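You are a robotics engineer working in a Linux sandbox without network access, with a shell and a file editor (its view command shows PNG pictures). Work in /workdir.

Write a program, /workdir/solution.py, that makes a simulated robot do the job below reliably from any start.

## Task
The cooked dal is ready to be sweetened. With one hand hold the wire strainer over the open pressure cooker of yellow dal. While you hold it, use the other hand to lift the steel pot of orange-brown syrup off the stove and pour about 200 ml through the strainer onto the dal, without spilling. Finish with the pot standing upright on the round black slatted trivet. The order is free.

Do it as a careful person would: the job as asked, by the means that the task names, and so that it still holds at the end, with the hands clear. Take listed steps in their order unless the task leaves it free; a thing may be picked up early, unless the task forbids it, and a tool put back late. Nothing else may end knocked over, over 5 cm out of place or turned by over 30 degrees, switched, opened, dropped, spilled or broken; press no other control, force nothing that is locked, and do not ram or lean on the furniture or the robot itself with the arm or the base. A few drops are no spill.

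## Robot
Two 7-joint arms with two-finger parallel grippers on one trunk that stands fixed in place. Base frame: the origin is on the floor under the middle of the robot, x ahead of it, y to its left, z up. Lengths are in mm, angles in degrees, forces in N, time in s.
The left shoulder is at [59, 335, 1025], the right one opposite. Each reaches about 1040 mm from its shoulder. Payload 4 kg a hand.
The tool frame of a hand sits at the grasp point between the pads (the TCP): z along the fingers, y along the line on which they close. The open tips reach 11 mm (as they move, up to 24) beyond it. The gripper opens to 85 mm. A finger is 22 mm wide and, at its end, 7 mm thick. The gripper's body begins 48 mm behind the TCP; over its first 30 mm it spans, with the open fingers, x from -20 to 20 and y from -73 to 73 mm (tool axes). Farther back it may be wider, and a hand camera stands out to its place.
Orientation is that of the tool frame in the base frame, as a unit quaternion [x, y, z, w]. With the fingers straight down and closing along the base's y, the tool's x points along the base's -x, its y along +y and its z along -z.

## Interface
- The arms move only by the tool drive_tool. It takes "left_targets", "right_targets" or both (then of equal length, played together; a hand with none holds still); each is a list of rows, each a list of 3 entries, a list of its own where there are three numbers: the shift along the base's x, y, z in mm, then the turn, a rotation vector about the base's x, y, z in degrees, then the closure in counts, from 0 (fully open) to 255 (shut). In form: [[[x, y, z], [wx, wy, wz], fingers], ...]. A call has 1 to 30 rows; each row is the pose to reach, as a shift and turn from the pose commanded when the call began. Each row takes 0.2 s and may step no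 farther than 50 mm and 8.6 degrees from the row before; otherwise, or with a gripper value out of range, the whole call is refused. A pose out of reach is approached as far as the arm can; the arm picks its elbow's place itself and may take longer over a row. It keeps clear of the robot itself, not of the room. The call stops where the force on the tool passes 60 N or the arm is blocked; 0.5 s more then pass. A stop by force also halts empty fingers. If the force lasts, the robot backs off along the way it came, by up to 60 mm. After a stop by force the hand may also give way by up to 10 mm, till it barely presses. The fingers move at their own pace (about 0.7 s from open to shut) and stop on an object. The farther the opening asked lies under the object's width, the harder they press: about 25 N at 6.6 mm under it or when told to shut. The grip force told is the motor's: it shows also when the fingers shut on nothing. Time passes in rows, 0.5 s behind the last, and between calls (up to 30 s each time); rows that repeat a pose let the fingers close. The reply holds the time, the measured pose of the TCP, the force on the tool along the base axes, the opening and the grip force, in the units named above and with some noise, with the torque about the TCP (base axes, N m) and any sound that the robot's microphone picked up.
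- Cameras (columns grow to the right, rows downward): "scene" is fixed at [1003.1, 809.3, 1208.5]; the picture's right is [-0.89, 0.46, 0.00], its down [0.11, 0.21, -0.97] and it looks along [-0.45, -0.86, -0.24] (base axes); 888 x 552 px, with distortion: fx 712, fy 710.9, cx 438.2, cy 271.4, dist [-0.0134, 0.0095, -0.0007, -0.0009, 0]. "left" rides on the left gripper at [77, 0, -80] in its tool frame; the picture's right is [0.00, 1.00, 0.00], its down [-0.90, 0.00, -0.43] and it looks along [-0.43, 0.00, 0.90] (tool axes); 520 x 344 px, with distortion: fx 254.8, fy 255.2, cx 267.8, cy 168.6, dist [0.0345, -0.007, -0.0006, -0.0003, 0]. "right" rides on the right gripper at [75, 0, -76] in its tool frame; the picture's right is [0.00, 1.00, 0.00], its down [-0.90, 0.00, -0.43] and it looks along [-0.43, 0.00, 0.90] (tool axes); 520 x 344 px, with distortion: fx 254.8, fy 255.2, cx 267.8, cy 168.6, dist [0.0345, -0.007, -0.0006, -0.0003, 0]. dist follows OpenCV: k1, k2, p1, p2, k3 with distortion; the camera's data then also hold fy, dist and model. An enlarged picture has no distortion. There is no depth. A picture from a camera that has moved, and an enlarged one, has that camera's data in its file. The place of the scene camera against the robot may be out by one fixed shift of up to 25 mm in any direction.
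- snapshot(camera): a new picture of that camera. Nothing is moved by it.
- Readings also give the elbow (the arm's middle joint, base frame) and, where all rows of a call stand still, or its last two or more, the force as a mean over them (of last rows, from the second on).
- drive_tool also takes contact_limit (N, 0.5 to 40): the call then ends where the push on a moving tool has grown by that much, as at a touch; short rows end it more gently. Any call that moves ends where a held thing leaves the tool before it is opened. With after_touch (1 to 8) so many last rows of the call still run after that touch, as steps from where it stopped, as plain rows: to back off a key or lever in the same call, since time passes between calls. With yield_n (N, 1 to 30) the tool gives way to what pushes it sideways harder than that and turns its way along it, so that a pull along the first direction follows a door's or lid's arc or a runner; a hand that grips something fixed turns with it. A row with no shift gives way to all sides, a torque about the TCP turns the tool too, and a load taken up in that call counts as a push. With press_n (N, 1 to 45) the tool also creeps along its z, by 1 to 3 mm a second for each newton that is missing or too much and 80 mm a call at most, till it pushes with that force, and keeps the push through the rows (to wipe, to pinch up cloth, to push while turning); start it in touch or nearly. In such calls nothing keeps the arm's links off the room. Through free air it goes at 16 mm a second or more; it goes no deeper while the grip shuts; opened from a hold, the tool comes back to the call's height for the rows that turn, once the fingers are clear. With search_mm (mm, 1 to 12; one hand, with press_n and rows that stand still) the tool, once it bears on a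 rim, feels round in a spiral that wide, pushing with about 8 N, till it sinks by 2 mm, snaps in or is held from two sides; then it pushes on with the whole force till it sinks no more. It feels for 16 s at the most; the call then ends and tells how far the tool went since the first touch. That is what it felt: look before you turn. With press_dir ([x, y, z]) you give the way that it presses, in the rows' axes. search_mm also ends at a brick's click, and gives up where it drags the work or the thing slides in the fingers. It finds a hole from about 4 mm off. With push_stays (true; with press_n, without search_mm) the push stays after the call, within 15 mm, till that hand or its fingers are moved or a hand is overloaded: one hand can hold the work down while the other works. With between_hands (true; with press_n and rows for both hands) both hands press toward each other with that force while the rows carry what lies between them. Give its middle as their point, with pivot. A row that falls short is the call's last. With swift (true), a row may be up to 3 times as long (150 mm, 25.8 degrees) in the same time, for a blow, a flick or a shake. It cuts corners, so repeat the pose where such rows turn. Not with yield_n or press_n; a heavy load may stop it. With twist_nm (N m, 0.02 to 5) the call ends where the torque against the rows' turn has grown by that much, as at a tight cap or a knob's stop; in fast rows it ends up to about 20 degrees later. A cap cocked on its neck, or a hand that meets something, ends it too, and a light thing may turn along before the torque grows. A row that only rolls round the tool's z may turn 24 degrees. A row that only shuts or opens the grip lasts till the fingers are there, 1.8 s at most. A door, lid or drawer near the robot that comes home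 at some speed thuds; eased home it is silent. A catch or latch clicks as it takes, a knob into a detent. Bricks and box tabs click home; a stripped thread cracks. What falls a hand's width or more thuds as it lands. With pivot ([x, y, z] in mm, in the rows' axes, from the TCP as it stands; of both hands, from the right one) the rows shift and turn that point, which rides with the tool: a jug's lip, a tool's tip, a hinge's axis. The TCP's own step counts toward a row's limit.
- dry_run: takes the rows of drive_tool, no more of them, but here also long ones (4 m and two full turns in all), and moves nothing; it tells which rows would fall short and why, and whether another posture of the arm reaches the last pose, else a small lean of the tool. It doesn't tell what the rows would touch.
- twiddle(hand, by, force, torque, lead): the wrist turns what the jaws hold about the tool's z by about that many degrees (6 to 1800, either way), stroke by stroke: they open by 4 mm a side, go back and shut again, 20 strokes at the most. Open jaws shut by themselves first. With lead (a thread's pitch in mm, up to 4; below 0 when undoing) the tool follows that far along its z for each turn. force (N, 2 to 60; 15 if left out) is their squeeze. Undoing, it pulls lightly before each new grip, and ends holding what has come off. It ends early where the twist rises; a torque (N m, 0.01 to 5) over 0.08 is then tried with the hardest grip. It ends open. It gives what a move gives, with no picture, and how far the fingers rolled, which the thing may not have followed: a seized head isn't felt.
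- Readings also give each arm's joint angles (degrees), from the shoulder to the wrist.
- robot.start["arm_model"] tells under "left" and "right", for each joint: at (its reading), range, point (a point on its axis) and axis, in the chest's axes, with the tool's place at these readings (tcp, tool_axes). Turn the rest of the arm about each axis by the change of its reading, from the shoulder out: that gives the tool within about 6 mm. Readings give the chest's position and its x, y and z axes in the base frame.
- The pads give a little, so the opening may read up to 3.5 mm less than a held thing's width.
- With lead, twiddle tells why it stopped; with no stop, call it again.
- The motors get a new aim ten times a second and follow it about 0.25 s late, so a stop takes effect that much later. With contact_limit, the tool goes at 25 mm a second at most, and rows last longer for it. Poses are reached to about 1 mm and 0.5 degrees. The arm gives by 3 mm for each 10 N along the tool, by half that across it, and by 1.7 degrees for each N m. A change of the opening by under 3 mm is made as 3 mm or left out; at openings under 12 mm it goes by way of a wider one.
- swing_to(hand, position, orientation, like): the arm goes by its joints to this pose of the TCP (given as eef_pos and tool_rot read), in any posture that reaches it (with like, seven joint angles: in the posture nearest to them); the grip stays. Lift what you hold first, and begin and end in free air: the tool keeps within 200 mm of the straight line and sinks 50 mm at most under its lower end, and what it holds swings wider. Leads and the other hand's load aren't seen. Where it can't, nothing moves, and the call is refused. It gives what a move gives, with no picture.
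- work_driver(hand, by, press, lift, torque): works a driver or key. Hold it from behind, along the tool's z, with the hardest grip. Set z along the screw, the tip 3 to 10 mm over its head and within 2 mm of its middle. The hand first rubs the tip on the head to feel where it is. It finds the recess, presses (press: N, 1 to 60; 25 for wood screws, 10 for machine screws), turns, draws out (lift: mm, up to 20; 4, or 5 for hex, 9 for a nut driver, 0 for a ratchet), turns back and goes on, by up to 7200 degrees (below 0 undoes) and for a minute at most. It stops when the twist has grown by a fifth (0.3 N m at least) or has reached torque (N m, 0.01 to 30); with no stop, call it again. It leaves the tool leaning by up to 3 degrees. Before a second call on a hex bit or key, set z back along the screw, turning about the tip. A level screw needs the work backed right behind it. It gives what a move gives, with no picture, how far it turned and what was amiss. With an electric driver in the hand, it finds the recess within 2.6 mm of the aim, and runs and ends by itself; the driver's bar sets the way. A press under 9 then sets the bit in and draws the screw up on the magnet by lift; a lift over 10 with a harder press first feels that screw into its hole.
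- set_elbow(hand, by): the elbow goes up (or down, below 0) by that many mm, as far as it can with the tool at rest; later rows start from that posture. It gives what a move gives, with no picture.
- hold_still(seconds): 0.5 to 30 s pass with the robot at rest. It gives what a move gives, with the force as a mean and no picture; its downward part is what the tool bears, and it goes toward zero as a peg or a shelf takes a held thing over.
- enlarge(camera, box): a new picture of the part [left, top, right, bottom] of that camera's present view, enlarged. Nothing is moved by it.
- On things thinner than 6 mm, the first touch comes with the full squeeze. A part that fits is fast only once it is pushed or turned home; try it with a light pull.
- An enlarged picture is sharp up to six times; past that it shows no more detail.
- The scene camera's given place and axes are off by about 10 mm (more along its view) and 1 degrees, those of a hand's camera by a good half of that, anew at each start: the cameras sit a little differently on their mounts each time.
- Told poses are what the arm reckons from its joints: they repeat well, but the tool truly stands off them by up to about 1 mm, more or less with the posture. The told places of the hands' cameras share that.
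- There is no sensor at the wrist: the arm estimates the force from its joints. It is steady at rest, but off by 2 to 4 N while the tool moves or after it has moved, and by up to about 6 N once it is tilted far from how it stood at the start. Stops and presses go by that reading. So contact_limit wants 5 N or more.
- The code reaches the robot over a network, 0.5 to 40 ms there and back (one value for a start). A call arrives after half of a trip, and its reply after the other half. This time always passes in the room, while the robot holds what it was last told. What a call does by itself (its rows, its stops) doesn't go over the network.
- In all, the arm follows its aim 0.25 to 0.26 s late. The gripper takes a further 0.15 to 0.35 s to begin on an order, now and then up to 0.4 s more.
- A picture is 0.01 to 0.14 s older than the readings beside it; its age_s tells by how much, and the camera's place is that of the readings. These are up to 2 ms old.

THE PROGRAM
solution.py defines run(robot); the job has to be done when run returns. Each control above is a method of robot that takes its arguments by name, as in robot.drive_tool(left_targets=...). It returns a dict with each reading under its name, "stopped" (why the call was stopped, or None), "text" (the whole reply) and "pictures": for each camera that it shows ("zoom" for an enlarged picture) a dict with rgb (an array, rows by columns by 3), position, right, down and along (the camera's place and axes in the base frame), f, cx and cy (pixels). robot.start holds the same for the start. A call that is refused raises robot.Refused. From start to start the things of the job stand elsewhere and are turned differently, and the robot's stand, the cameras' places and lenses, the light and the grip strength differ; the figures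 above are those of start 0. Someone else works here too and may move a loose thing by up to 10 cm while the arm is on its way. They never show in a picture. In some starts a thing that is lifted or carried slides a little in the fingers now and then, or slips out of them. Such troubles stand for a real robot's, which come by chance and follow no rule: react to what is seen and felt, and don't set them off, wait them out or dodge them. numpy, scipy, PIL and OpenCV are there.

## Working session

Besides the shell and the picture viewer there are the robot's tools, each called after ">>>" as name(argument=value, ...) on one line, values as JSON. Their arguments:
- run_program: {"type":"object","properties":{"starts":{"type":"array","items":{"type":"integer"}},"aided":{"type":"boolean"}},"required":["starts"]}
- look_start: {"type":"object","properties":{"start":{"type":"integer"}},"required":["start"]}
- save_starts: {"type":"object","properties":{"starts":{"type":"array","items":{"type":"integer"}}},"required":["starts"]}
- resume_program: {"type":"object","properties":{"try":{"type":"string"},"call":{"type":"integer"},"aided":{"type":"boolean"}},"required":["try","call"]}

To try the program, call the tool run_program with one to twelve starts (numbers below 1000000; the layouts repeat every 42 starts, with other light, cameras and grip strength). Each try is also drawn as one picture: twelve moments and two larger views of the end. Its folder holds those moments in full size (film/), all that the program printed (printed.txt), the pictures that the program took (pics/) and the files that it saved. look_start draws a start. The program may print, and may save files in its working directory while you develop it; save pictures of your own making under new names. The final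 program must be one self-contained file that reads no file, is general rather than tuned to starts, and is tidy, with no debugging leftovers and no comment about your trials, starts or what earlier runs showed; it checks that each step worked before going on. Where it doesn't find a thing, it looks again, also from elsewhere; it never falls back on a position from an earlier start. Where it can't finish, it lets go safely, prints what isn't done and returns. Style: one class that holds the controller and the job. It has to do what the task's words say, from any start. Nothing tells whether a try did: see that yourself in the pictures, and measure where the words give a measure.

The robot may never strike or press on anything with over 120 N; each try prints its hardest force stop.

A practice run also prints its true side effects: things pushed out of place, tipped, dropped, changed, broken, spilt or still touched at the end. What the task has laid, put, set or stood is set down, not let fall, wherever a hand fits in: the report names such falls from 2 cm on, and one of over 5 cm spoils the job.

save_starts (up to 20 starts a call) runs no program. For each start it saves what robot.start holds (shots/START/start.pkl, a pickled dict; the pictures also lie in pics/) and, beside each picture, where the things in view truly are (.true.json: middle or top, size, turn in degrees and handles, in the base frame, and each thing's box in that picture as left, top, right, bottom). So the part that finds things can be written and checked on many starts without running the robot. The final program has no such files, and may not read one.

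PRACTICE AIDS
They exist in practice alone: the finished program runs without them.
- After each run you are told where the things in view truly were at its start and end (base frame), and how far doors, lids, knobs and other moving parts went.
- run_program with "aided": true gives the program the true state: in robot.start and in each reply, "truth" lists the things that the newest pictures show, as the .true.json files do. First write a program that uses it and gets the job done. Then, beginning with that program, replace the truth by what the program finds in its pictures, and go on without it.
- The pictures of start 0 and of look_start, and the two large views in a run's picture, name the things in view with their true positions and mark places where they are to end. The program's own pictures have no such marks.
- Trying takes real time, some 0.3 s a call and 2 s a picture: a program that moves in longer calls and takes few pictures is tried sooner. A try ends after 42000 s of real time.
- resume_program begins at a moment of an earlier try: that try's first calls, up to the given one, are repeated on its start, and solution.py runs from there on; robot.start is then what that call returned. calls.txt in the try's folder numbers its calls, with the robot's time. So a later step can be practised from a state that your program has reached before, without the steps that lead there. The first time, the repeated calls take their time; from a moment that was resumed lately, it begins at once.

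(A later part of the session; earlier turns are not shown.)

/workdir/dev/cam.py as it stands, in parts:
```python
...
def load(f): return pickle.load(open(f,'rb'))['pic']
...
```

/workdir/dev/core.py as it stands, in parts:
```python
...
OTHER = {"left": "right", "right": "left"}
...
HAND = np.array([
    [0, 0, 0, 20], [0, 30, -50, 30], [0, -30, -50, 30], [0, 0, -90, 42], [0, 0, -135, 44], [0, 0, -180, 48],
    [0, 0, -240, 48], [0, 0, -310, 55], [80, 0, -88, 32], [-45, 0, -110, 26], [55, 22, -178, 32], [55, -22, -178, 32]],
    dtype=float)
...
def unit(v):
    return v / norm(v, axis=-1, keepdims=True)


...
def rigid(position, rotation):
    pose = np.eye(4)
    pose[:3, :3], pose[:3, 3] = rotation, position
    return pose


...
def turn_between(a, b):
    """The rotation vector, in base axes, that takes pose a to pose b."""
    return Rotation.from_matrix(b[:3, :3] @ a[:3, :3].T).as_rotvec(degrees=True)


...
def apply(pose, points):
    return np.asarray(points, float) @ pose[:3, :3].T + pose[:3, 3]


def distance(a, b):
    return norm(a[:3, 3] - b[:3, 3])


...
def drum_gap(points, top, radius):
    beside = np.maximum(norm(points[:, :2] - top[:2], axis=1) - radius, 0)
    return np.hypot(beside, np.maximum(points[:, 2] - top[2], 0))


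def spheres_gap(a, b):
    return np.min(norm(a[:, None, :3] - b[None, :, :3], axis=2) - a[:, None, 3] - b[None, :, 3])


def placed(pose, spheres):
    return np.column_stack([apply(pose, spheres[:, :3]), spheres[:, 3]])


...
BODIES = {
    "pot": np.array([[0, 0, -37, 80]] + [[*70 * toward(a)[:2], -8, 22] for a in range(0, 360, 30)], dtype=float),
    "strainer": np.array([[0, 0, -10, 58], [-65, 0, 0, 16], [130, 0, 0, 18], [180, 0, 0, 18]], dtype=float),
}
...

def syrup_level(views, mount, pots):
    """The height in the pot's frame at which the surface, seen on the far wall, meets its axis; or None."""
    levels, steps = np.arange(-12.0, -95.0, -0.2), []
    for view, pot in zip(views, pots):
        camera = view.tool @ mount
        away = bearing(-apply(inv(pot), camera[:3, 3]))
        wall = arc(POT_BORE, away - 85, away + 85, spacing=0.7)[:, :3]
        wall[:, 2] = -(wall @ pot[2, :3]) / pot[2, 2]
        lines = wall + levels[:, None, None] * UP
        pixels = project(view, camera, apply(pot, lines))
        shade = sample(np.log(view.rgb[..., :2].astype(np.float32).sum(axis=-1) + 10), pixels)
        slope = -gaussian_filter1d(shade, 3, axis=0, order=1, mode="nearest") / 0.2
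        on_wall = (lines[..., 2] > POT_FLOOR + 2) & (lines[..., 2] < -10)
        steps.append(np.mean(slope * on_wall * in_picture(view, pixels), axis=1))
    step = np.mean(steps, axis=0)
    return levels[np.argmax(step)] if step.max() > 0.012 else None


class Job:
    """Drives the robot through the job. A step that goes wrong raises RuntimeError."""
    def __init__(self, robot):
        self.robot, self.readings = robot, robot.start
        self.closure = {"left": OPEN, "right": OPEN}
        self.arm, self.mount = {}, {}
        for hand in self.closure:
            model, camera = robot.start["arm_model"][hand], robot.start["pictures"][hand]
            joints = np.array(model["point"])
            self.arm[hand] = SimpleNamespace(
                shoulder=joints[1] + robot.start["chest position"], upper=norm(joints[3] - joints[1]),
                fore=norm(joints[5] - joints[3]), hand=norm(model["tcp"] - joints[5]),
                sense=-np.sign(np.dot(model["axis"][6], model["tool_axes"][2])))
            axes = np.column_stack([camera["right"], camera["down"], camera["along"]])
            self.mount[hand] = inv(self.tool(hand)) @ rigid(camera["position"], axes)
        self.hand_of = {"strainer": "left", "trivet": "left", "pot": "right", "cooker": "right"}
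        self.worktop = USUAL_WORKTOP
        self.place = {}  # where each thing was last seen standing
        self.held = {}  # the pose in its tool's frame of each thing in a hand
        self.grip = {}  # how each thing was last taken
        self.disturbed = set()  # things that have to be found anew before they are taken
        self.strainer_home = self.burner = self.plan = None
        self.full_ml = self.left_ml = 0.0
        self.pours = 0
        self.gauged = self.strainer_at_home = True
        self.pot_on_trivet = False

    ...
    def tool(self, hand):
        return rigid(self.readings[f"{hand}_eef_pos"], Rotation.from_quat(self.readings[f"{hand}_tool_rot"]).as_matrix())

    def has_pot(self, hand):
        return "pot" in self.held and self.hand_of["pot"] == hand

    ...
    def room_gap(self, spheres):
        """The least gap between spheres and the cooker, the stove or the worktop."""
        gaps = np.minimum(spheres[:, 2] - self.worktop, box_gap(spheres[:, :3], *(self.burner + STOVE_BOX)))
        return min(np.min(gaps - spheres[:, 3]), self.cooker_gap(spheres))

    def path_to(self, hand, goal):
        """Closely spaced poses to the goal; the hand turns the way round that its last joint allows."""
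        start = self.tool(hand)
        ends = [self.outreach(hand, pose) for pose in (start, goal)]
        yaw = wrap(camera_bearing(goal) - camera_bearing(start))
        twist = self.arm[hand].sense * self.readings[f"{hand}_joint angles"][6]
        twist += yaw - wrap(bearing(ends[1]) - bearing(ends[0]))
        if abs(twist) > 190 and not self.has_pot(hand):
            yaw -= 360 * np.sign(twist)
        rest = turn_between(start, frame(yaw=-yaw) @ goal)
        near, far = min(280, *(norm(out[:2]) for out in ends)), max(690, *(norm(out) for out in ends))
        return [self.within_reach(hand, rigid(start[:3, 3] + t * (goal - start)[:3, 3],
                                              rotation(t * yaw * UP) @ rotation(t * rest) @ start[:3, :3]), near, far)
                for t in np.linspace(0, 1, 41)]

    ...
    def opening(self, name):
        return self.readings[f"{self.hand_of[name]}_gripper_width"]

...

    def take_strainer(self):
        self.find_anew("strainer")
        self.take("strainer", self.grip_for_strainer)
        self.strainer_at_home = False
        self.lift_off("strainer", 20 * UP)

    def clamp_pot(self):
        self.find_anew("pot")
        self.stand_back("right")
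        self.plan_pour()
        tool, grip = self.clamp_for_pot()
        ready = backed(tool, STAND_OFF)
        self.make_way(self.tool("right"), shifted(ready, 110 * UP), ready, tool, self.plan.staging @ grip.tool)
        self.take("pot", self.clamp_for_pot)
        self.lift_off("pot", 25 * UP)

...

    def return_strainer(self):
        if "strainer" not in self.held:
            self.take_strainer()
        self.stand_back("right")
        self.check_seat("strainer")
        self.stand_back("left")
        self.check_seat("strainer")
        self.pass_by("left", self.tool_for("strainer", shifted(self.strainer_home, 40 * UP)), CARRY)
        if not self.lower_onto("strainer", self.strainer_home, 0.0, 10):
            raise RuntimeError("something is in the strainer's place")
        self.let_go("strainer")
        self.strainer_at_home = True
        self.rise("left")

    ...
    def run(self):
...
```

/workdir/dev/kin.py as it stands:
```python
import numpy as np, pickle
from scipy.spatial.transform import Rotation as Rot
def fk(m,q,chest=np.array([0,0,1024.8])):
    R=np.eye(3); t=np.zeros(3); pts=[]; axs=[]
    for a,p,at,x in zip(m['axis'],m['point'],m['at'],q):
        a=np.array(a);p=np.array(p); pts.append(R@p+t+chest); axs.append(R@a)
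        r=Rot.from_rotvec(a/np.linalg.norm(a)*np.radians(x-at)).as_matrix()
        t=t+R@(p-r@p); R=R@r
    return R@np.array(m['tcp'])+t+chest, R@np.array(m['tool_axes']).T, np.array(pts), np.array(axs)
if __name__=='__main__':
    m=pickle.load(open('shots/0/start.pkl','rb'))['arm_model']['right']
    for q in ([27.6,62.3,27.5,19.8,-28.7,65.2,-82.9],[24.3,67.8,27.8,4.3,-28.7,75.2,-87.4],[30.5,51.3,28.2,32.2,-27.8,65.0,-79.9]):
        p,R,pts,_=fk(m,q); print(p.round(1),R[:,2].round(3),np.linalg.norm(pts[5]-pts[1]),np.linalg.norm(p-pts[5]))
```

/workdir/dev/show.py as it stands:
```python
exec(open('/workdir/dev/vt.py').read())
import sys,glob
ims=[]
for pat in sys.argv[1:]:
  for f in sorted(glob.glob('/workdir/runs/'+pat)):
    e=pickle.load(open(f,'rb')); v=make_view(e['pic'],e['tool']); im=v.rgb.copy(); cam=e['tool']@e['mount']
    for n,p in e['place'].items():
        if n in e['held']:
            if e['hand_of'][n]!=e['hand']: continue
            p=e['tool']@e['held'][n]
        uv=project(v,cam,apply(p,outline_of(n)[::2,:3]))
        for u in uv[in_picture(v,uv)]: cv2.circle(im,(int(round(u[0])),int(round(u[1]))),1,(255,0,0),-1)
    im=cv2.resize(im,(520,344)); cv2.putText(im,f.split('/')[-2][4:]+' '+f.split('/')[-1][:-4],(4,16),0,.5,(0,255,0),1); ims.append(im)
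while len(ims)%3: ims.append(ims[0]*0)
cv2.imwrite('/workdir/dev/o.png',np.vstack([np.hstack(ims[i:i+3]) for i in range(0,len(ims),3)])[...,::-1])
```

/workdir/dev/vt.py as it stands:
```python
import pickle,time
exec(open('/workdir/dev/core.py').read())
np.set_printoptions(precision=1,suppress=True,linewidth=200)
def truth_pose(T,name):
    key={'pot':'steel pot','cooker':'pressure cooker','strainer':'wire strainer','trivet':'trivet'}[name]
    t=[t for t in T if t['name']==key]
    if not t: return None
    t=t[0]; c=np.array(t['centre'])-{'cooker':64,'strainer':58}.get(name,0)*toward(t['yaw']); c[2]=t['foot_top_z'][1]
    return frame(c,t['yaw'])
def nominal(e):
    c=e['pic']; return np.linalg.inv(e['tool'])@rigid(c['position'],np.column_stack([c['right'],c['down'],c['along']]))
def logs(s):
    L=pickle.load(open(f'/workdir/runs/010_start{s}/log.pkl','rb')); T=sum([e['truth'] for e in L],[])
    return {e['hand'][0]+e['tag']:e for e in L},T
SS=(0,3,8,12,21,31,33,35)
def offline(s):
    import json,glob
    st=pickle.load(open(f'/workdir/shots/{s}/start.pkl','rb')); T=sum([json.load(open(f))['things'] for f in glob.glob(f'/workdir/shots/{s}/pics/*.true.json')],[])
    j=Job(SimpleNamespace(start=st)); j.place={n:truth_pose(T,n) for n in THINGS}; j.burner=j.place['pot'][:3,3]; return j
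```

```bash
cd /workdir && for s in 3 8 12 20 33; do echo == $s; grep -a -A30 "_return_pot" runs/020_start$s/log.txt | grep -av "^--" | cut -c1-170 | sed -E 's/ yaw -?0//g; s/ +/ /g'; done; echo; for s in 0 3 12 33; do grep -a -E "seat.*pot" runs/020_start$s/log.txt | head -7| sed -E 's/ yaw -?0//g; s/ +/ /g' | cut -c1-140; echo; done
```

```text
== 3
[93 t175 r1343] MARK 093_return_pot
[102 t192 r1387] cal | pot err [-0.3 0.6 1.6] tilt 0.1/0
[102 t192 r1387] gauge 479
[105 t198 r1402] still True 0.84 | pot err [0.2 0.3 1.9] tilt 0.0/0
[108 t202 r1416] still True 0.90 | pot err [-0.1 0.4 2. ] tilt 0.0/0
[111 t207 r1435] seat q0.85 slip[1.1 0.9] 1.9mm [0.6 0.7] w15.6 g38 | pot err [ 1.1 0.3 -2. ] tilt 1.1/1
[111 t207 r1435] MARK 111_pinch_pot
[113 t211 r1450] still True 0.85 | triv err [ 0.9 -1.2 -2.2] tilt 0.0/0
[114 t211 r1451] seat q0.85 slip[1.1 0.9] 0.1mm [0. 0.] w15.6 g39 | pot err [ 1.1 0.6 -1.4] tilt 1.2/1
[116 t215 r1467] seat q0.94 slip[1.3 0.8] 0.1mm [ 0. -0.1] w15.6 g39 | pot err [-0.2 -0. 0.6] tilt 0.2/0
[118 t217 r1534] still True 0.48 | triv err [ 1.5 -0.9 -2.1] tilt 0.0/0
[119 t217 r1536] seat q0.97 slip[1.4 1.8] 0.3mm [ 1.2 -0.2] w15.2 g39 | pot err [ 0.7 -0.5 -1.6] tilt 1.2/1
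[125 t229 r1594] MARK 125_set_pot_down
[126 t229 r1596] ontrivet 0.99 [-15.5 1.4 76.8] tilt 0.3 | pot err [-0.1 -0.5 0.3] tilt 0.3/0 | triv err [ 1.5 -0.9 -2.1] tilt 0.0/0
[127 t230 r1598] MARK run
== 8
[121 t219 r1370] MARK 121_return_pot
[131 t238 r1419] cal | pot err [-0.9 0.5 0.4] tilt 0.1/0
[131 t238 r1420] gauge 504
[134 t244 r1435] still True 0.81 | pot err [-0.6 0.5 1. ] tilt 0.1/0
[137 t248 r1449] still True 0.95 | pot err [-0.2 0.6 1. ] tilt 0.1/0
[140 t252 r1582] seat q1.00 slip[0.9 0.5] 1.3mm [-0. -0.5] w15.3 g28 | pot err [ 0.8 1.4 -3.4] tilt 1.6/2
[140 t252 r1582] MARK 140_pinch_pot
[143 t259 r1758] still True 0.76 | triv err [ 0.5 -0.3 -1.3] tilt 0.0/0
[144 t259 r1761] seat q0.99 slip[1. 0.4] 0.1mm [0. 0.] w15.3 g28 | pot err [ 1. 0.7 -2.4] tilt 1.7/2
[145 t261 r1771] TROUBLE f>set_pot_down>carry_over>lift_to>pass_by>move>drive the right arm was stopped in row 4 (right hand): the arm was blocked; the commanded pose is 
[148 t263 r1849] still True 0.76 | triv err [ 0.1 0.2 -1.6] tilt 0.0/0
[149 t263 r1850] seat q1.00 slip[1.2 0.7] 0.5mm [-0.1 -0.3] w15.3 g28 | pot err [ 1.1 1.3 -3.7] tilt 2.3/2
[151 t266 r1874] TROUBLE f>set_pot_down>carry_over>lift_to>pass_by>move>drive the right arm was stopped in row 4 (right hand): the arm was blocked; the commanded pose is 
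[154 t269 r1887] still True 0.76 | triv err [-0.7 0.6 -1.9] tilt 0.0/0
[155 t269 r1888] seat q0.99 slip[1.2 0.7] 0.1mm [-0. -0.] w15.3 g29 | pot err [ 1.8 1.8 -5.8] tilt 3.1/3
[157 t272 r1901] TROUBLE f>set_pot_down>carry_over>lift_to>pass_by>move>drive the right arm was stopped in row 4 (right hand): the arm was blocked; the commanded pose is 
[160 t274 r1913] still True 0.78 | triv err [ 0.4 -1.2 -2. ] tilt 0.0/0
[161 t274 r1914] seat q1.00 slip[1.1 0.9] 0.2mm [-0.2 -0. ] w14.7 g29 | pot err [ 2.2 2.8 -9.4] tilt 4.6/4
[163 t277 r1927] TROUBLE f>set_pot_down>carry_over>lift_to>pass_by>move>drive the right arm was stopped in row 4 (right hand): the arm was blocked; the commanded pose is 
[166 t279 r1936] still True 0.78 | triv err [ 0.2 -0.3 -2.3] tilt 0.0/0
[167 t279 r1937] seat q1.00 slip[1.2 1. ] 0.3mm [-0.2 -0.1] w14.7 g29 | pot err [ 2.9 3.1 -11. ] tilt 5.4/5
[170 t284 r1952] TROUBLE f>set_pot_down>carry_over>lift_to>pass_by>move>drive the right arm was stopped in row 4 (right hand): the arm was blocked; the commanded pose is 
[173 t286 r1960] still True 0.79 | triv err [ 0.8 -2. -2.3] tilt 0.0/0
[174 t286 r1960] seat q1.00 slip[1.2 1. ] 0.2mm [ 0.1 -0.1] w14.7 g29 | pot err [ 3.2 3.3 -14.1] tilt 6.7/7
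[177 t291 r1974] TROUBLE f>set_pot_down>carry_over>lift_to>pass_by>move>drive the right arm was stopped in row 4 (right hand): the arm was blocked; the commanded pose is 
[180 t293 r1985] still True 0.80 | triv err [ 1.2 -1.5 -2.4] tilt 0.0/0
[181 t293 r1985] seat q0.99 slip[1.3 1. ] 0.3mm [ 0.2 -0.1] w14.7 g29 | pot err [ 4.5 2.5 -15.5] tilt 7.6/8
[184 t299 r2136] seat q0.89 slip[0.8 3.1] 1.6mm [-2.7 0.4] w14.7 g29 | pot err [-2.4 -0.2 -5.1] tilt 3.3/3
[186 t302 r2263] still True 0.43 | triv err [ 0.5 -1.3 -2.4] tilt 0.0/0
[187 t302 r2265] seat q1.00 slip[0.9 2.8] 0.6mm [ 0.4 -0.2] w14.7 g29 | pot err [-0.3 0.3 -0.6] tilt 0.7/1
[189 t306 r2413] MARK fail
== 12
[113 t214 r973] MARK 113_return_pot
[123 t232 r1016] cal | pot err [ 1.3 -0.1 1.3] tilt 0.1/0
[123 t232 r1016] gauge 485
[127 t243 r1036] still True 0.79 | pot err [ 0.5 -2.3 2.1] tilt 0.0/0
[130 t247 r1045] still True 0.59 | pot err [ 0.2 -2.1 2. ] tilt 0.0/0
[133 t252 r1061] seat q0.38 slip[0.7 1.7] 1.2mm [ 1.3 -1.1] w15.1 g41 | pot err [ 0.5 -1.8 2.1] tilt 1.4/0
[133 t252 r1061] MARK 133_pinch_pot
[135 t255 r1070] still True 0.85 | triv err [ 0.8 2.1 -2.2] tilt 0.0/0
[136 t255 r1070] seat q0.40 slip[0.9 2.8] 1.1mm [ 0.7 -0.8] w15.1 g42 | pot err [ 0.6 -1.8 3. ] tilt 2.5/0
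[138 t259 r1084] seat q1.00 slip[1. 0.6] 2.7mm [-1.4 1.7] w15.1 g42 | pot err [ 1.9 -0.8 -4.7] tilt 2.1/3
[140 t261 r1092] still True 0.67 | triv err [ 0.8 3.2 -2.1] tilt 0.0/0
[141 t261 r1093] seat q1.00 slip[0.8 0.6] 0.2mm [0. 0.1] w15.6 g42 | pot err [ 0.2 -1.6 0.6] tilt 0.1/0
[148 t275 r1129] MARK 148_set_pot_down
[149 t275 r1132] ontrivet 1.00 [-15.3 11.7 77.3] tilt 0.2 | pot err [-0.8 -1.3 1.1] tilt 0.5/0 | triv err [ 0.8 3.2 -2.1] tilt 0.0/0
[150 t276 r1134] MARK run
== 20
[116 t212 r1214] MARK 116_return_pot
[125 t230 r1258] cal | pot err [ 0.2 -1.1 1.9] tilt 0.1/0
[125 t230 r1259] gauge 491
[128 t237 r1279] still True 0.85 | pot err [ 0.8 -0.5 2.6] tilt 0.0/0
[131 t240 r1289] still True 0.90 | pot err [ 0.5 -0.4 2.5] tilt 0.0/0
[134 t245 r1307] seat q0.91 slip[1.2 1.2] 2.3mm [0.6 1. ] w15.6 g36 | pot err [ 1.9 0.1 -0.8] tilt 1.4/1
[134 t245 r1307] MARK 134_pinch_pot
[136 t251 r1327] still True 0.73 | triv err [-0.2 -1.5 -1.3] tilt 0.0/0
[137 t251 r1328] seat q0.90 slip[1.1 1.2] 0.1mm [0. 0.] w15.6 g37 | pot err [ 2. -0.6 -0.3] tilt 1.3/1
[139 t255 r1346] seat q0.94 slip[1.6 1. ] 0.4mm [-0.1 -0.2] w15.6 g37 | pot err [1.3 0.2 1.1] tilt 0.1/0
[141 t258 r1354] still True 0.42 | triv err [ 0.1 -0.4 -1.4] tilt 0.0/0
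[142 t258 r1356] seat q0.98 slip[1.6 1. ] 0.0mm [0. 0.] w15.6 g37 | pot err [1.4 0.1 1.2] tilt 0.2/0
[148 t269 r1385] MARK 148_set_pot_down
[149 t269 r1387] ontrivet 1.00 [-1.6 -0.2 77.3] tilt 0.5 | pot err [ 0.8 -0.2 1.5] tilt 0.4/0 | triv err [ 0.1 -0.4 -1.4] tilt 0.0/0
[150 t270 r1390] MARK run
== 33
[96 t199 r873] MARK 096_return_pot
[106 t218 r913] cal | pot err [-0.4 0.4 1.1] tilt 0.0/0
[106 t218 r913] gauge 501
[109 t224 r924] still True 0.85 | pot err [-0.6 0.1 1. ] tilt 0.0/0
[112 t229 r934] still True 0.91 | pot err [-0.5 0.1 1.3] tilt 0.0/0
[115 t233 r946] seat q0.88 slip[0.5 0.6] 1.2mm [-0. 0.6] w16.0 g37 | pot err [-0.1 1.1 -0.7] tilt 1.1/1
[115 t233 r946] MARK 115_pinch_pot
[117 t236 r957] still True 0.87 | triv err [ 1.5 -0.1 -2.2] tilt 0.0/0
[118 t236 r959] seat q0.89 slip[0.3 0.7] 0.1mm [0. 0.1] w16.0 g38 | pot err [-0.3 0.8 -0.5] tilt 1.0/1
[120 t240 r972] seat q0.89 slip[0.8 0.5] 0.3mm [-0.1 -0.2] w16.0 g38 | pot err [ 0.1 -0.1 0.5] tilt 0.4/0
[122 t243 r981] still True 0.47 | triv err [ 1.1 -0.3 -2.3] tilt 0.0/0
[123 t243 r982] seat q0.98 slip[0.9 0.5] 0.1mm [-0. -0.] w16.0 g37 | pot err [0.4 0.7 0.3] tilt 0.3/0
[129 t255 r1006] MARK 129_set_pot_down
[130 t255 r1007] ontrivet 1.00 [ 0.2 0.2 76.4] tilt 0.3 | pot err [-0.1 0.4 0.4] tilt 0.2/0 | triv err [ 1.1 -0.3 -2.3] tilt 0.0/0
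[131 t256 r1009] MARK run

[54 t106 r220] seat q0.09 slip[0.9 0.6] 1.3mm [ 0.3 -0.5] w72.3 g24 | pot err [-1.9 0.1 -0.8] tilt 0.4/0
[62 t124 r632] seat q0.21 slip[2.6 0.6] 1.4mm [-0.7 1.1] w72.8 g24 | pot err [-0.4 -0.2 -2. ] tilt 1.3/1
[67 t130 r717] seat q0.87 slip[2.2 2.1] 2.7mm [1.3 1.4] w72.8 g23 | pot err [-1.5 0.2 -4.6] tilt 2.4/1
[70 t132 r727] seat q0.85 slip[2.2 1.7] 0.7mm [-0.5 -0.2] w72.8 g23 | pot err [-2.2 -1.9 -4.1] tilt 0.6/2
[89 t163 r810] seat q-0.19 slip[2.1 2.7] 1.4mm [0.7 0.8] w72.8 g24 | pot err [-0.8 -0.7 -5. ] tilt 1.2/1
[92 t173 r870] seat q-0.02 slip[3.2 1.2] 2.3mm [-0.6 -1.4] w73.3 g23 | pot err [-2.3 1.9 -5.4] tilt 2.0/2
[94 t175 r878] seat q-0.01 slip[3.2 1.1] 0.1mm [ 0. -0.1] w72.8 g23 | pot err [ -0.3 2.8 -10.9] tilt 4.4/5

[52 t99 r205] seat q0.96 slip[1.9 2.2] 3.5mm [-0.8 -2. ] w71.8 g37 | pot err [-2.5 1.7 0.3] tilt 2.1/1
[57 t114 r769] seat q0.92 slip[2.5 4.6] 3.0mm [-0.3 -2.5] w71.1 g33 | pot err [-3.3 -0.5 -1.6] tilt 2.9/2
[62 t123 r813] seat q0.88 slip[2.1 3.3] 2.0mm [0.6 1.3] w71.1 g34 | pot err [-2.5 -0.2 -3.6] tilt 1.7/2
[65 t125 r821] seat q0.88 slip[2.6 2.4] 2.0mm [0.9 0.8] w71.1 g33 | pot err [ 0.3 0.6 -1.4] tilt 1.4/0
[83 t150 r886] seat q0.32 slip[2.4 4.4] 3.5mm [-1.3 -1.9] w71.1 g34 | pot err [-2.9 0.1 -0.7] tilt 2.5/1
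[86 t158 r1148] seat q0.83 slip[2.6 4.5] 0.6mm [-0.6 0. ] w71.1 g34 | pot err [-1.3 1.6 -0.2] tilt 0.6/1
[111 t207 r1435] seat q0.85 slip[1.1 0.9] 1.9mm [0.6 0.7] w15.6 g38 | pot err [ 1.1 0.3 -2. ] tilt 1.1/1

[74 t137 r292] seat q0.91 slip[0.6 1.8] 2.3mm [-1. -1.6] w72.5 g40 | pot err [-1.8 1.4 -0.8] tilt 1.6/1
[78 t150 r764] seat q0.98 slip[1. 0.5] 3.5mm [1.3 1.9] w72.5 g40 | pot err [ 0.2 0.7 -4.4] tilt 2.4/2
[83 t158 r837] seat q0.96 slip[1. 0.4] 0.6mm [ 0. -0.5] w72.5 g40 | pot err [ 0.2 -0.1 -4.2] tilt 1.9/1
[86 t160 r849] seat q0.85 slip[0.9 0.3] 0.2mm [-0.1 -0. ] w72.5 g40 | pot err [-1.2 0.1 -3. ] tilt 0.3/1
[104 t186 r913] seat q0.94 slip[1. 0.7] 0.8mm [0.4 0.6] w72.5 g40 | pot err [ 0. -0.5 -2.9] tilt 0.7/1
[106 t194 r933] seat q0.87 slip[0.9 2. ] 3.6mm [-1.9 -1.9] w72.5 g40 | pot err [-1.3 0.8 0.3] tilt 1.8/0
[133 t252 r1061] seat q0.38 slip[0.7 1.7] 1.2mm [ 1.3 -1.1] w15.1 g41 | pot err [ 0.5 -1.8 2.1] tilt 1.4/0

[53 t110 r226] seat q0.85 slip[1. 0.8] 1.3mm [ 0.6 -0.4] w72.0 g36 | pot err [-1.2 0.6 -1.9] tilt 0.6/1
[59 t125 r689] seat q0.96 slip[1. 0.8] 0.3mm [-0. 0.] w72.0 g37 | pot err [-2.2 -1. -3.8] tilt 0.4/1
[64 t131 r728] seat q0.94 slip[1. 0.8] 0.1mm [0.1 0. ] w72.0 g37 | pot err [-2.1 -0.7 -2.9] tilt 0.2/1
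[67 t133 r736] seat q0.89 slip[1. 0.5] 0.5mm [-0.5 -0.1] w72.0 g36 | pot err [-2.1 -1.5 -2.3] tilt 0.4/1
[87 t173 r822] seat q0.87 slip[1.1 0.8] 0.5mm [0.4 0. ] w72.0 g36 | pot err [-2. -1.4 -2.5] tilt 0.1/1
[89 t180 r841] seat q0.92 slip[1.6 0.1] 1.1mm [-0.6 0.6] w72.0 g36 | pot err [-0.7 1. -0.6] tilt 1.3/0
[115 t233 r946] seat q0.88 slip[0.5 0.6] 1.2mm [-0. 0.6] w16.0 g37 | pot err [-0.1 1.1 -0.7] tilt 1.1/1
```

```bash
cd /workdir && cat >> dev/kin.py <<'E'
def torque(m,q,load=0.0,at=(0,0,0)):
    p,R,pts,ax=fk(m,q); S,E,W=pts[1],pts[3],pts[5]; u=lambda v:v/np.linalg.norm(v)
    items=[(1.1636,S+100*u(E-S)),(1.1636,S+328*u(E-S)),(.93,E+75*u(W-E)),(.678,E+272*u(W-E)),(.678,W+45*R[:,2]),(.5,W+135*R[:,2]),(.9,W+217*R[:,2]),(.1,p+R@[77,0,-80]),(load/9.81,p+R@np.array(at))]
    return abs(sum(np.cross(c-S,[0,0,-9.81*k])@ax[1] for k,c in items))/1000
E
cat > dev/tq.py <<'E'
import re,glob,sys,pickle,numpy as np
sys.path.insert(0,'/workdir/dev'); from kin import *
M=pickle.load(open('/workdir/shots/0/start.pkl','rb'))['arm_model']
rows=[]
for f in sorted(glob.glob('/workdir/runs/0[12]*/trace.txt')):
    for l in open(f):
        m=re.match(r'(\d+) drive (\w) (\S+) n(\d+) .*p\[(.*?)\] q\[(.*?)\] w([\d.]+) g([\d.]+) F\[(.*?)\] ?(.*)',l)
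        if not m: continue
        q=list(map(float,m[6].split())); w=float(m[7]); g=float(m[8]); h={'l':'left','r':'right'}[m[2]]; z=float(m[5].split()[2])
        if g<12 or 'set_fingers' in m[3] or (h=='left' and w<14.4): continue
        p,R,_,_=fk(M[h],q)
        at=(0,0,60) if w>60 else R.T@(85*np.r_[R[:2,2]/np.linalg.norm(R[:2,2]),0])*0.8
        rows.append((torque(M[h],q,9,at),f.split('/')[3],m[1],h[0],q,w,'BLOCK' if 'blocked;' in m[10] else ''))
seen={}
for r in sorted(rows,reverse=True):
    k=(r[1],r[6],r[5]>60); seen[k]=seen.get(k,0)+1
    if seen[k]<=2 and r[0]>34.5: print(f'{r[0]:.1f}',*r[1:4],np.array(r[4],int),r[5],r[6])
E
python3 dev/tq.py | head -60
```

```text
37.2 014_start27 89 r [ 27  59  12  29   0  52 -54] 16.8 
37.2 014_start27 90 r [ 27  59  13  30   0  51 -54] 16.8 BLOCK
37.1 014_start39 60 r [ 29  60  24  28 -13  54 -52] 16.0 BLOCK
37.1 014_start27 93 r [ 27  59  13  29   0  53 -53] 16.8 BLOCK
37.1 014_start0 66 r [ 29  60  21  29  -9  54 -53] 16.4 
37.1 014_start0 67 r [ 29  60  21  29  -8  54 -54] 16.4 BLOCK
37.0 014_start39 59 r [ 30  60  25  29 -13  54 -52] 16.0 
37.0 014_start27 92 r [ 27  59  13  29   0  54 -54] 16.8 
37.0 014_start0 64 r [ 29  59  21  32  -9  50 -54] 16.4 BLOCK
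37.0 014_start39 63 r [ 29  60  24  27 -13  57 -52] 16.0 BLOCK
36.8 014_start39 62 r [ 29  59  24  28 -13  57 -52] 16.0 
36.7 014_start0 69 r [ 29  59  21  28  -8  57 -54] 16.4 
36.3 020_start8 150 r [ 23  59  22  27 -11  63 -52] 15.3 
36.2 020_start8 145 r [ 23  58  22  31 -12  59 -51] 15.3 BLOCK
36.2 020_start8 151 r [ 23  58  22  29 -11  61 -51] 15.3 BLOCK
36.1 020_start8 156 r [ 23  58  22  27 -11  64 -51] 14.7 
36.0 020_start0 91 r [ 20  68 -31  71 -28 -60 138] 73.3 BLOCK
35.8 020_start0 93 r [ 19  66 -32  71 -32 -57 141] 72.8 BLOCK
35.8 020_start0 90 r [ 19  65 -32  71 -29 -60 138] 73.3 
35.7 020_start25 166 l [ 17  59 -20  26   7  68  60] 14.8 
35.6 020_start25 165 l [ 17  59 -20  28   7  67  60] 14.8 
35.6 020_start0 123 r [ 20  58 -33  64 -65 -42 172] 72.8 
35.3 020_start39 92 r [ 11  75 -57  70 159  64 -24] 73.1 BLOCK
35.3 020_start39 90 r [ 10  78 -60  70 165  67 -25] 73.1 BLOCK
35.1 020_start39 89 r [  9  81 -65  70 168  68 -21] 72.8 
35.0 020_start39 88 r [  8  83 -69  70 170  69 -17] 72.8 
34.9 015_start37 62 r [ 24  64  50   8 -46 100 -88] 16.1 
34.8 015_start37 61 r [ 24  63  42   9 -39  99 -88] 16.1 
34.8 016_start2 72 r [ 29  52  22  37 -11  58 -52] 14.8 
34.7 016_start2 60 r [ 29  52  21  40 -10  55 -52] 14.8 
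34.7 016_start4 54 r [ 12  53 -23  39  31  61 -68] 15.9 
34.6 016_start4 62 r [ 12  53 -23  36  31  65 -67] 15.9 
34.6 015_start12 51 r [ 33  55  27  30 -18  73 -63] 15.6 
```

```bash
cd /workdir && cat > dev/ik1.py <<'E'
import re,glob,sys,pickle,numpy as np
sys.path.insert(0,'/workdir/dev'); from kin import *
from scipy.spatial.transform import Rotation as Rot
M=pickle.load(open('/workdir/shots/0/start.pkl','rb'))['arm_model']
def jac(m,q):
    p,R,pts,ax=fk(m,q); return p,R,np.vstack([np.cross(ax,p-pts).T/1000,ax.T])
def follow(m,q,p1,R1,W=np.ones(7),n=20,null=None):
    q=np.array(q,float); p0,R0,_=jac(m,q); rv=Rot.from_matrix(R1@R0.T).as_rotvec()
    for t in np.linspace(0,1,n+1)[1:]:
        for _ in range(2):
            p,R,J=jac(m,q); e=np.r_[(p0+t*(p1-p0)-p)/1000,Rot.from_matrix(Rot.from_rotvec(t*rv).as_matrix()@R0@R.T).as_rotvec()]
            Ji=(W[:,None]*J.T)@np.linalg.inv(J@(W[:,None]*J.T)+1e-6*np.eye(6)); q+=np.degrees(Ji@e)
            if null: q+=(np.eye(7)-Ji@J)@null(q)
    return q
def swivel(m,q):
    _,_,pts,_=fk(m,q); S,E,W=pts[1],pts[3],pts[5]; u=(W-S)/np.linalg.norm(W-S); up=np.array([0,0,1.])-u[2]*u; left=np.cross([0,0,1],u)
    return np.degrees(np.arctan2((E-S)@left/np.linalg.norm(left),(E-S)@up/np.linalg.norm(up)))
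if __name__=='__main__':
  for f in ['020_start12','020_start3']:
    last={}
    for l in open(f'/workdir/runs/{f}/trace.txt'):
        m=re.match(r'(\d+) (drive|set_e) (\w) (\S+) n(\d+) .*p\[(.*?)\] q\[(.*?)\] ',l)
        if not m: continue
        q=np.array(m[7].split(),float); h={'l':'left','r':'right'}[m[3]]
        if h in last and m[2]=='drive' and np.abs(q-last[h]).max()>20 and np.abs(q-last[h]).max()<110:
            p1,R1,_=jac(M[h],q); g=follow(M[h],last[h],p1,R1)
            print(m[1],h[0],m[5],last[h].astype(int),q.astype(int),f'sw {swivel(M[h],last[h]):.0f}->{swivel(M[h],q):.0f} pinv {swivel(M[h],g):.0f}')
        last[h]=q
E
python3 dev/ik1.py | sed -E 's/ +/ /g' | head -70
```

```text
4 r 7 [29 7 22 71 -4 86 4] [ 30 20 11 92 -19 14 18] sw 4->4 pinv 3
6 r 11 [ 30 20 11 92 -19 14 18] [ 78 49 77 54 -20 68 -88] sw 4->60 pinv 63
9 r 9 [ 64 38 31 54 21 68 -109] [-21 31 -56 90 4 10 -32] sw 21->-30 pinv -29
12 r 9 [ -2 23 -24 91 -61 19 22] [ 25 24 2 75 -10 35 20] sw -11->0 pinv -0
14 r 10 [ 25 24 2 75 -10 35 20] [ 3 24 -22 77 -8 32 88] sw 0->-11 pinv -12
16 r 15 [ 3 24 -22 77 -8 32 88] [14 8 12 73 -2 85 1] sw -11->2 pinv 2
19 l 10 [-45 15 -40 77 9 91 81] [-18 9 -36 70 7 86 -4] sw 14->9 pinv 10
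21 l 5 [-18 9 -36 70 7 86 -4] [ -1 18 -42 85 16 85 -28] sw 9->16 pinv 15
23 l 8 [ -1 18 -42 85 16 85 -28] [ 53 15 -35 117 46 80 -124] sw 16->10 pinv 16
28 l 10 [-68 16 -40 116 -34 67 108] [-46 10 -54 97 -9 74 120] sw 12->11 pinv 11
34 l 15 [-14 5 -32 100 3 50 -2] [-10 7 -16 93 -14 80 -89] sw 4->3 pinv 4
35 l 10 [-10 7 -16 93 -14 80 -89] [ -7 18 -15 115 -14 48 -83] sw 3->6 pinv 6
41 l 5 [ -7 18 -15 115 -15 48 -82] [ -7 7 -13 94 -14 80 -88] sw 6->2 pinv 3
43 l 15 [ -7 7 -13 94 -14 80 -88] [ 1 19 -35 70 10 96 -10] sw 2->15 pinv 14
45 l 4 [ 1 19 -35 70 10 96 -10] [ 7 11 -36 97 13 65 -24] sw 15->9 pinv 9
47 l 7 [ 7 11 -36 97 13 65 -24] [ 64 19 -23 113 51 74 -120] sw 9->9 pinv 15
52 l 10 [-40 20 -28 113 -38 63 106] [-17 16 -39 91 -7 73 116] sw 11->13 pinv 13
56 l 11 [ 4 11 -1 94 -30 76 -85] [ 2 26 -3 114 -40 47 -64] sw 1->2 pinv 2
64 l 9 [ 5 30 -6 116 -44 38 -62] [ 9 16 -1 105 -33 60 -80] sw 4->1 pinv 1
65 l 13 [ 9 16 -1 105 -33 60 -80] [ -3 26 9 84 -19 72 -82] sw 1->-4 pinv -5
80 l 22 [ 0 26 9 84 -19 72 -85] [ 44 50 7 40 -15 80 -139] sw -4->-4 pinv -4
93 l 19 [ 44 50 7 37 -15 82 -139] [ 14 10 7 105 -17 66 -85] sw -4->-1 pinv -1
95 l 8 [ 14 10 7 105 -17 66 -85] [ 13 19 6 117 -23 45 -76] sw -1->-2 pinv -1
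101 l 5 [ 11 17 7 115 -21 50 -76] [ 12 6 8 94 -15 81 -88] sw -2->-1 pinv -1
117 r 9 [ 64 37 29 54 23 68 -111] [-20 31 -55 91 3 10 -32] sw 19->-30 pinv -29
120 r 9 [ -1 22 -22 92 -62 19 22] [ 25 24 2 75 -10 35 19] sw -10->0 pinv 0
122 r 10 [ 25 24 2 75 -10 35 19] [ 4 24 -22 79 -7 30 87] sw 0->-11 pinv -12
124 r 12 [ 4 24 -22 79 -7 30 87] [-18 12 -2 77 0 90 84] sw -11->-1 pinv -1
134 r 10 [-18 12 -2 77 0 90 84] [-17 47 -20 69 -47 80 111] sw -1->-16 pinv -17
137 l 15 [ 7 42 -28 61 16 47 50] [-51 19 -66 110 -8 36 87] sw 21->22 pinv 20
139 l 8 [-51 19 -66 110 -8 36 87] [-36 28 -52 123 1 12 85] sw 22->24 pinv 24
147 l 5 [-27 17 -30 126 -48 22 135] [-25 1 -22 108 -32 53 110] sw 10->0 pinv 1
4 r 7 [-12 8 -29 72 5 84 -4] [ 6 21 -22 91 32 16 -27] sw -7->-10 pinv -9
6 r 12 [ 6 21 -22 91 32 16 -27] [ 54 42 18 47 30 78 -113] sw -10->12 pinv 14
8 r 9 [ 54 42 18 47 30 78 -113] [-36 32 -66 98 35 8 -62] sw 12->-35 pinv -31
11 r 9 [ -9 18 -21 99 -76 20 36] [ 18 19 2 85 -14 30 24] sw -8->0 pinv 0
13 r 10 [ 18 19 2 85 -14 30 24] [ -5 20 -22 88 -13 27 93] sw 0->-9 pinv -10
15 r 17 [ -5 20 -22 88 -13 27 93] [ 3 14 27 66 -7 100 6] sw -9->9 pinv 5
18 l 10 [-21 12 -6 77 1 91 90] [ 4 7 -9 70 1 86 0] sw 2->2 pinv 2
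20 l 5 [ 4 7 -9 70 1 86 0] [ 6 12 -7 92 6 73 -17] sw 2->2 pinv 2
22 l 7 [ 6 12 -7 92 6 73 -17] [ 61 14 1 116 44 69 -115] sw 2->0 pinv 6
27 l 10 [-63 17 -21 114 -40 66 110] [-40 13 -33 93 -10 74 120] sw 7->9 pinv 10
33 l 8 [ 10 7 -17 97 3 51 -2] [ 0 33 -6 56 -1 105 -11] sw 3->5 pinv 5
43 l 25 [ 1 39 -5 64 -1 101 -10] [ 6 18 8 100 -30 66 -77] sw 4->-2 pinv -2
59 l 22 [ 9 18 7 100 -30 65 -80] [ 53 52 6 37 -22 71 -137] sw -2->-3 pinv -4
80 l 6 [ -1 59 -11 48 3 109 -12] [ -8 26 -16 66 0 90 -14] sw 11->9 pinv 8
96 r 9 [ 52 41 15 47 31 79 -114] [-35 31 -66 98 37 8 -63] sw 10->-34 pinv -30
99 r 9 [-13 19 -28 99 -72 17 34] [ 16 19 -1 84 -10 31 21] sw -11->-1 pinv -1
101 r 10 [ 16 19 -1 84 -10 31 21] [ -7 20 -25 86 -9 28 89] sw -1->-11 pinv -11
115 r 14 [ 32 41 25 62 -13 47 -51] [ 79 27 44 92 3 39 -85] sw 17->21 pinv 20
124 r 5 [ 84 34 47 106 1 23 -90] [ 89 22 52 90 6 49 -87] sw 25->22 pinv 21
```

```bash
cd /workdir
cat > dev/mock.py <<'E'
# kinematic robot (pseudo-inverse) + truth-based perception
exec(open('/workdir/dev/vt.py').read())
import sys,traceback
class Ref(Exception): pass
def rod(a,t):
    K=np.array([[0,-a[2],a[1]],[a[2],0,-a[0]],[-a[1],a[0],0]]); return np.eye(3)+np.sin(t)*K+(1-np.cos(t))*K@K
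def FK(m,q,chest):
    R=np.eye(3); t=np.array(chest,float); pts=[]; axs=[]
    for a,p,at,x in zip(m['axis'],m['point'],m['at'],q):
        pts.append(R@p+t); axs.append(R@a); r=rod(a,np.radians(x-at)); t=t+R@(p-r@p); R=R@r
    return rigid(R@m['tcp']+t,Rotation.from_matrix(R@m['tool_axes'].T).as_matrix()),np.array(pts),np.array(axs)
class Mock:
    Refused=Ref
    def __init__(s,start):
        s.start=start; s.r=dict(start); s.t=0; s.log=[]; s.j=None; s.chest=start['chest position']
        s.m={h:{k:np.array(v,float) for k,v in start['arm_model'][h].items()} for h in OTHER}
        s.q={h:np.array(start[h+'_joint angles'],float) for h in OTHER}; s.stat={}
    def fk(s,h,q=None): return FK(s.m[h],s.q[h] if q is None else q,s.chest)
    def ik(s,h,q,goal,n=3,lam=1e-4):
        lo,hi=s.m[h]['range'].T
        for _ in range(n):
            T,pts,ax=s.fk(h,q); J=np.vstack([np.cross(ax,T[:3,3]-pts).T/1000,ax.T]); e=np.r_[(goal-T)[:3,3]/1000,np.radians(turn_between(T,goal))]
            free=np.ones(7)
            for _ in range(3):
                d=np.degrees((J*free).T@np.linalg.solve((J*free)@(J*free).T+lam*np.eye(6),e)); bad=((q+d>hi)&(d>0))|((q+d<lo)&(d<0))
                if not bad.any(): break
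                free[bad]=0
            q=np.clip(q+d*min(1,20/max(np.abs(d).max(),1e-9)),lo,hi)
        return q
    def out(s):
        for h in OTHER:
            T,pts,_=s.fk(h); s.r[h+'_eef_pos']=T[:3,3]; s.r[h+'_tool_rot']=Rotation.from_matrix(T[:3,:3]).as_quat(); s.r[h+'_elbow']=pts[3]; s.r[h+'_joint angles']=s.q[h].copy()
        s.r['stopped']=None; s.r['clock']=s.t; return dict(s.r)
    def body(s,h):
        T,p,_=s.fk(h); j=s.j
        arm=np.vstack([placed(T,HAND),*([*(p[3]+t*(p[5]-p[3])),48] for t in (0,.25,.5,.75)),*([*(p[1]+t*(p[3]-p[1])),48] for t in (.5,.75))])
        load=[placed(T@j.held[n],BODIES[n]) for n in j.held if j.hand_of[n]==h]
        return arm,load
    def note(s,h,step):
        j=s.j; T,p,ax=s.fk(h); q=s.q[h]; lo,hi=s.m[h]['range'].T
        st=[x.name for x in traceback.extract_stack() if x.name in STEPS]; key=(st[-1] if st else '-',h[0]); d=s.stat.setdefault(key,{})
        def mn(k,v,tag=''):
            if k not in d or v<d[k][0]: d[k]=(v,tag,q.round().astype(int).tolist())
        lim=np.minimum(q-lo,hi-q); mn('lim',lim.min(),f'J{lim.argmin()+1}')
        a,la=s.body(h); b,lb=s.body(OTHER[h]); mn('arms',spheres_gap(a,b))
        if la or lb: mn('load',min([spheres_gap(x,b) for x in la]+[spheres_gap(x,a) for x in lb]))
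        mn('room',s.room.room_gap(a[1:]))
        if 'pot' not in j.held and key[0] not in('clamp_pot','pinch_pot','return_pot','set_pot_down'): mn('pot',np.min(drum_gap(a[:,:3],j.place.get('pot',s.room.place['pot'])[:3,3],90)-a[:,3]))
        if j.has_pot(h):
            S,E,W=p[1],p[3],p[5]; z=T[:3,2]; w=6.5 if j.pours else 9
            items=[(1.1636,S+100*unit(E-S)),(1.1636,S+328*unit(E-S)),(.93,E+75*unit(W-E)),(.678,E+272*unit(W-E)),(.678,W+45*z),(.5,W+135*z),(.9,W+217*z),(.1,apply(T,[77,0,-80])),(w/9.81,(T@j.held['pot'])[:3,3])]
            mn('-tq',-abs(sum(np.cross(c-S,[0,0,-9.81*k])@ax[1] for k,c in items))/1000); mn('-step',-step)
    def drive_tool(s,left_targets=None,right_targets=None,contact_limit=None):
        h='left' if left_targets else 'right'; rows=left_targets or right_targets; j=s.j
        assert len(rows)<=30
        P=np.array([[0,0,0]]+[r[0] for r in rows],float); R=Rotation.from_rotvec(np.array([[0,0,0]]+[r[1] for r in rows],float),degrees=True)
        st=norm(np.diff(P,axis=0),axis=1); an=np.degrees((R[1:]*R[:-1].inv()).magnitude())
        if st.max()>50 or an.max()>8.6: raise Ref(f'step {st.max()} {an.max()}')
        base=s.fk(h)[0] if not getattr(s,'more',0) else s.cmd
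        for p,r in zip(P[1:],R[1:]):
            g=rigid(base[:3,3]+p,r.as_matrix()@base[:3,:3]); q0=s.q[h]; s.q[h]=s.ik(h,q0,g); s.note(h,np.abs(s.q[h]-q0).max())
            if distance(s.fk(h)[0],g)>15: break
        c=rows[-1][2]; w=85*(1-c/255)
        if c==255: w=j.grip['pot'].width if 'pot' in j.grip and j.hand_of['pot']==h else 13
        s.r[h+'_gripper_width']=w; s.t+=(np.maximum(st/25,0.2).sum() if contact_limit else 0.2*len(rows))+0.5
        if s.verbose: print('   ',h[0],'>'.join(x.name for x in traceback.extract_stack()[-6:-2]),len(rows),s.fk(h)[0][:3,3].round(),s.q[h].round())
        return s.out()
    def hold_still(s,seconds): s.t+=seconds; return s.out()
    def set_elbow(s,hand,by):
        T,p,_=s.fk(hand); goal=p[3,2]+by; lo,hi=s.m[hand]['range'].T
        for _ in range(150):
            T1,p,ax=s.fk(hand); J=np.vstack([np.cross(ax,T1[:3,3]-p).T/1000,ax.T]); n=np.linalg.svd(J)[2][-1]
            q=max((s.ik(hand,s.q[hand]+k*2*n,T,1) for k in (1,-1)),key=lambda q:np.sign(by)*s.fk(hand,q)[1][3,2]); z=s.fk(hand,q)[1][3,2]
            if (z-p[3,2])*by<=0 or (p[3,2]-goal)*by>0 or (np.minimum(q-lo,hi-q)<1).any(): break
            s.q[hand]=q
        s.t+=2
        if s.verbose: print('    elbow',s.q[hand].round())
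        return s.out()
    def swing_to(s,hand,position,orientation,like):
        g=rigid(position,Rotation.from_quat(orientation).as_matrix()); q0=s.q[hand]; q1=s.ik(hand,np.array(like,float),g,40)
        if distance(s.fk(hand,q1)[0],g)>2: raise Ref('swing')
        for t in np.linspace(0,1,15): s.q[hand]=q0+t*(q1-q0); s.note(hand,0)
        s.t+=3
        if s.verbose: print('    swing',s.q[hand].round())
        return s.out()
STEPS=('survey','take_strainer','clamp_pot','line_up','pour','return_strainer','return_pot','gauge','pinch_pot','set_pot_down')
def mock(n,verbose=False,edit=None):
    j=room=offline(n)
    if edit: edit(room)
    truth=dict(j.place); st=j.robot.start; m=Mock(st); m.room=room; m.verbose=verbose; j=Job(m); m.j=j; g=globals()
    g['detect']=lambda view,mount,name,around,half: j.place.get(name,truth[name])
    g['refit']=lambda view,mount,name,pose,*a:(pose,1.0); g['fit']=lambda views,mount,pose,*a,**k:(pose,mount,1.0)
    g['syrup_level']=lambda *a: -41.3 if not j.pours else -54.0
    g['print']=lambda *a,**k: None if str(a[0]).startswith('Poured') else sys.stdout.write(' '.join(map(str,a))+'\n')
    j.look=lambda hand,*a: SimpleNamespace(tool=j.tool(hand))
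    j.run(); o=[]
    LIM={'lim':8,'arms':25,'load':15,'room':2,'pot':25,'-tq':-33.8,'-step':-11}
    for k,d in m.stat.items():
        for w,(v,tag,q) in d.items():
            if v<LIM[w]: o.append(f'{k[0]}/{k[1]}:{w}{tag}={v:.1f}'+(str(q) if verbose else ''))
    print(n,round(m.t),j.hand_of['pot'][0],f'h{j.plan.heading}/{j.plan.handle}',*o)
    return j,m
if __name__=='__main__':
    a=sys.argv[1:]; v='v' in a
    for n in (range(40) if 'all' in a else map(int,[x for x in a if x!='v'])): mock(n,v)
E
time python3 dev/mock.py 0 25
```

```text
Trouble: the right arm cannot get to [ 606.  -40. 1152.].
Trouble: the right arm cannot get to [ 793.  -15. 1150.].
Trouble: the right arm cannot get to [ 790.  -35. 1150.].
Trouble: the right arm cannot get to [ 793.  -15. 1150.].
Trouble: the right arm cannot get to [ 790.  -35. 1150.].
Trouble: the right arm cannot get to [ 790.  -35. 1150.].
Trouble: the right arm cannot get to [ 790.  -35. 1150.].
Trouble: the right arm cannot get to [ 790.  -35. 1150.].
Trouble: the right arm cannot get to [ 790.  -35. 1150.].
Trouble: the right arm cannot get to [ 790.  -35. 1150.].
Trouble: the right arm cannot get to [ 790.  -35. 1150.].
Trouble: the right arm cannot get to [ 793.  -15. 1150.].
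Trouble: the right arm cannot get to [ 736.  -31. 1217.].
Trouble: the right arm cannot get to [ 736.  -31. 1217.].
Trouble: the right arm cannot get to [ 736.  -31. 1217.].
Trouble: the right arm cannot get to [ 736.  -31. 1217.].
The amount poured is not measured.
Not done: standing the pot on the trivet.
0 635 r h60/100 gauge/r:limJ6=0.3 clamp_pot/r:-tq=-35.7 line_up/r:limJ6=4.2 line_up/r:-tq=-35.5 pour/r:limJ6=4.7 return_strainer/r:limJ6=4.0 return_pot/r:limJ7=2.1 pinch_pot/r:limJ5=0.1 -/r:limJ6=5.0
Trouble: the right arm cannot get to [ 627.  -48. 1152.].
Trouble: the right arm cannot get to [ 740.  -81. 1147.].
Trouble: the right arm cannot get to [ 740.  -81. 1147.].
Trouble: the right arm cannot get to [ 740.  -81. 1147.].
Trouble: the right arm cannot get to [ 740.  -81. 1147.].
Trouble: the right arm cannot get to [ 740.  -81. 1147.].
Trouble: the right arm cannot get to [ 740.  -81. 1147.].
Trouble: the right arm cannot get to [ 740.  -81. 1147.].
Trouble: the right arm cannot get to [ 740.  -81. 1147.].
Trouble: the right arm cannot get to [ 740.  -81. 1147.].
Trouble: the right arm cannot get to [ 740.  -81. 1147.].
Trouble: the right arm cannot get to [ 740.  -81. 1147.].
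Trouble: the right arm cannot get to [ 740.  -81. 1147.].
Trouble: the right arm cannot get to [ 740.  -81. 1147.].
Trouble: the right arm cannot get to [ 740.  -81. 1147.].
Trouble: the right arm cannot get to [ 740.  -81. 1147.].
The amount poured is not measured.
Not done: standing the pot on the trivet.
25 744 r h70/80 gauge/r:limJ6=0.1 line_up/r:limJ6=5.4 pour/r:limJ6=5.9 return_strainer/r:limJ6=5.2 return_pot/r:limJ6=6.0 pinch_pot/r:limJ5=0.0 -/r:limJ5=0.9
real	0m11.139s
user	0m9.951s
sys	0m0.168s
```

```bash
cd /workdir && sed -n 5,10p runs/020_start8/log.txt | cut -c1-160; python3 dev/show.py '020_start8/v039*' '020_start8/v042*' '020_start34/v064*' '020_start34/v084*' '020_start34/v086*' '020_start25/v115*'
```

```text
[32 t60 r121] find | triv err [ 0.8  0.3 -1. ] yaw 0 tilt 0.0/0
[32 t60 r121] MARK 032_survey
[36 t67 r132] still True 0.94 | stra err [-0.3 -1.2 -1.2] yaw 0 tilt 0.0/0
[39 t70 r138] still True 0.75 | stra err [-0.  -2.5 -1. ] yaw 0 tilt 0.0/0
[42 t74 r147] seat q0.47 slip[ 0.1 13.3] 18.5mm [-0.1 13.3] w14.1 g29 | stra err [-0.2 -7.9 31.9] yaw 0 tilt 13.2/1
[45 t80 r162] TROUBLE f>take_strainer>l2>lift_off the strainer turned in the fingers
```

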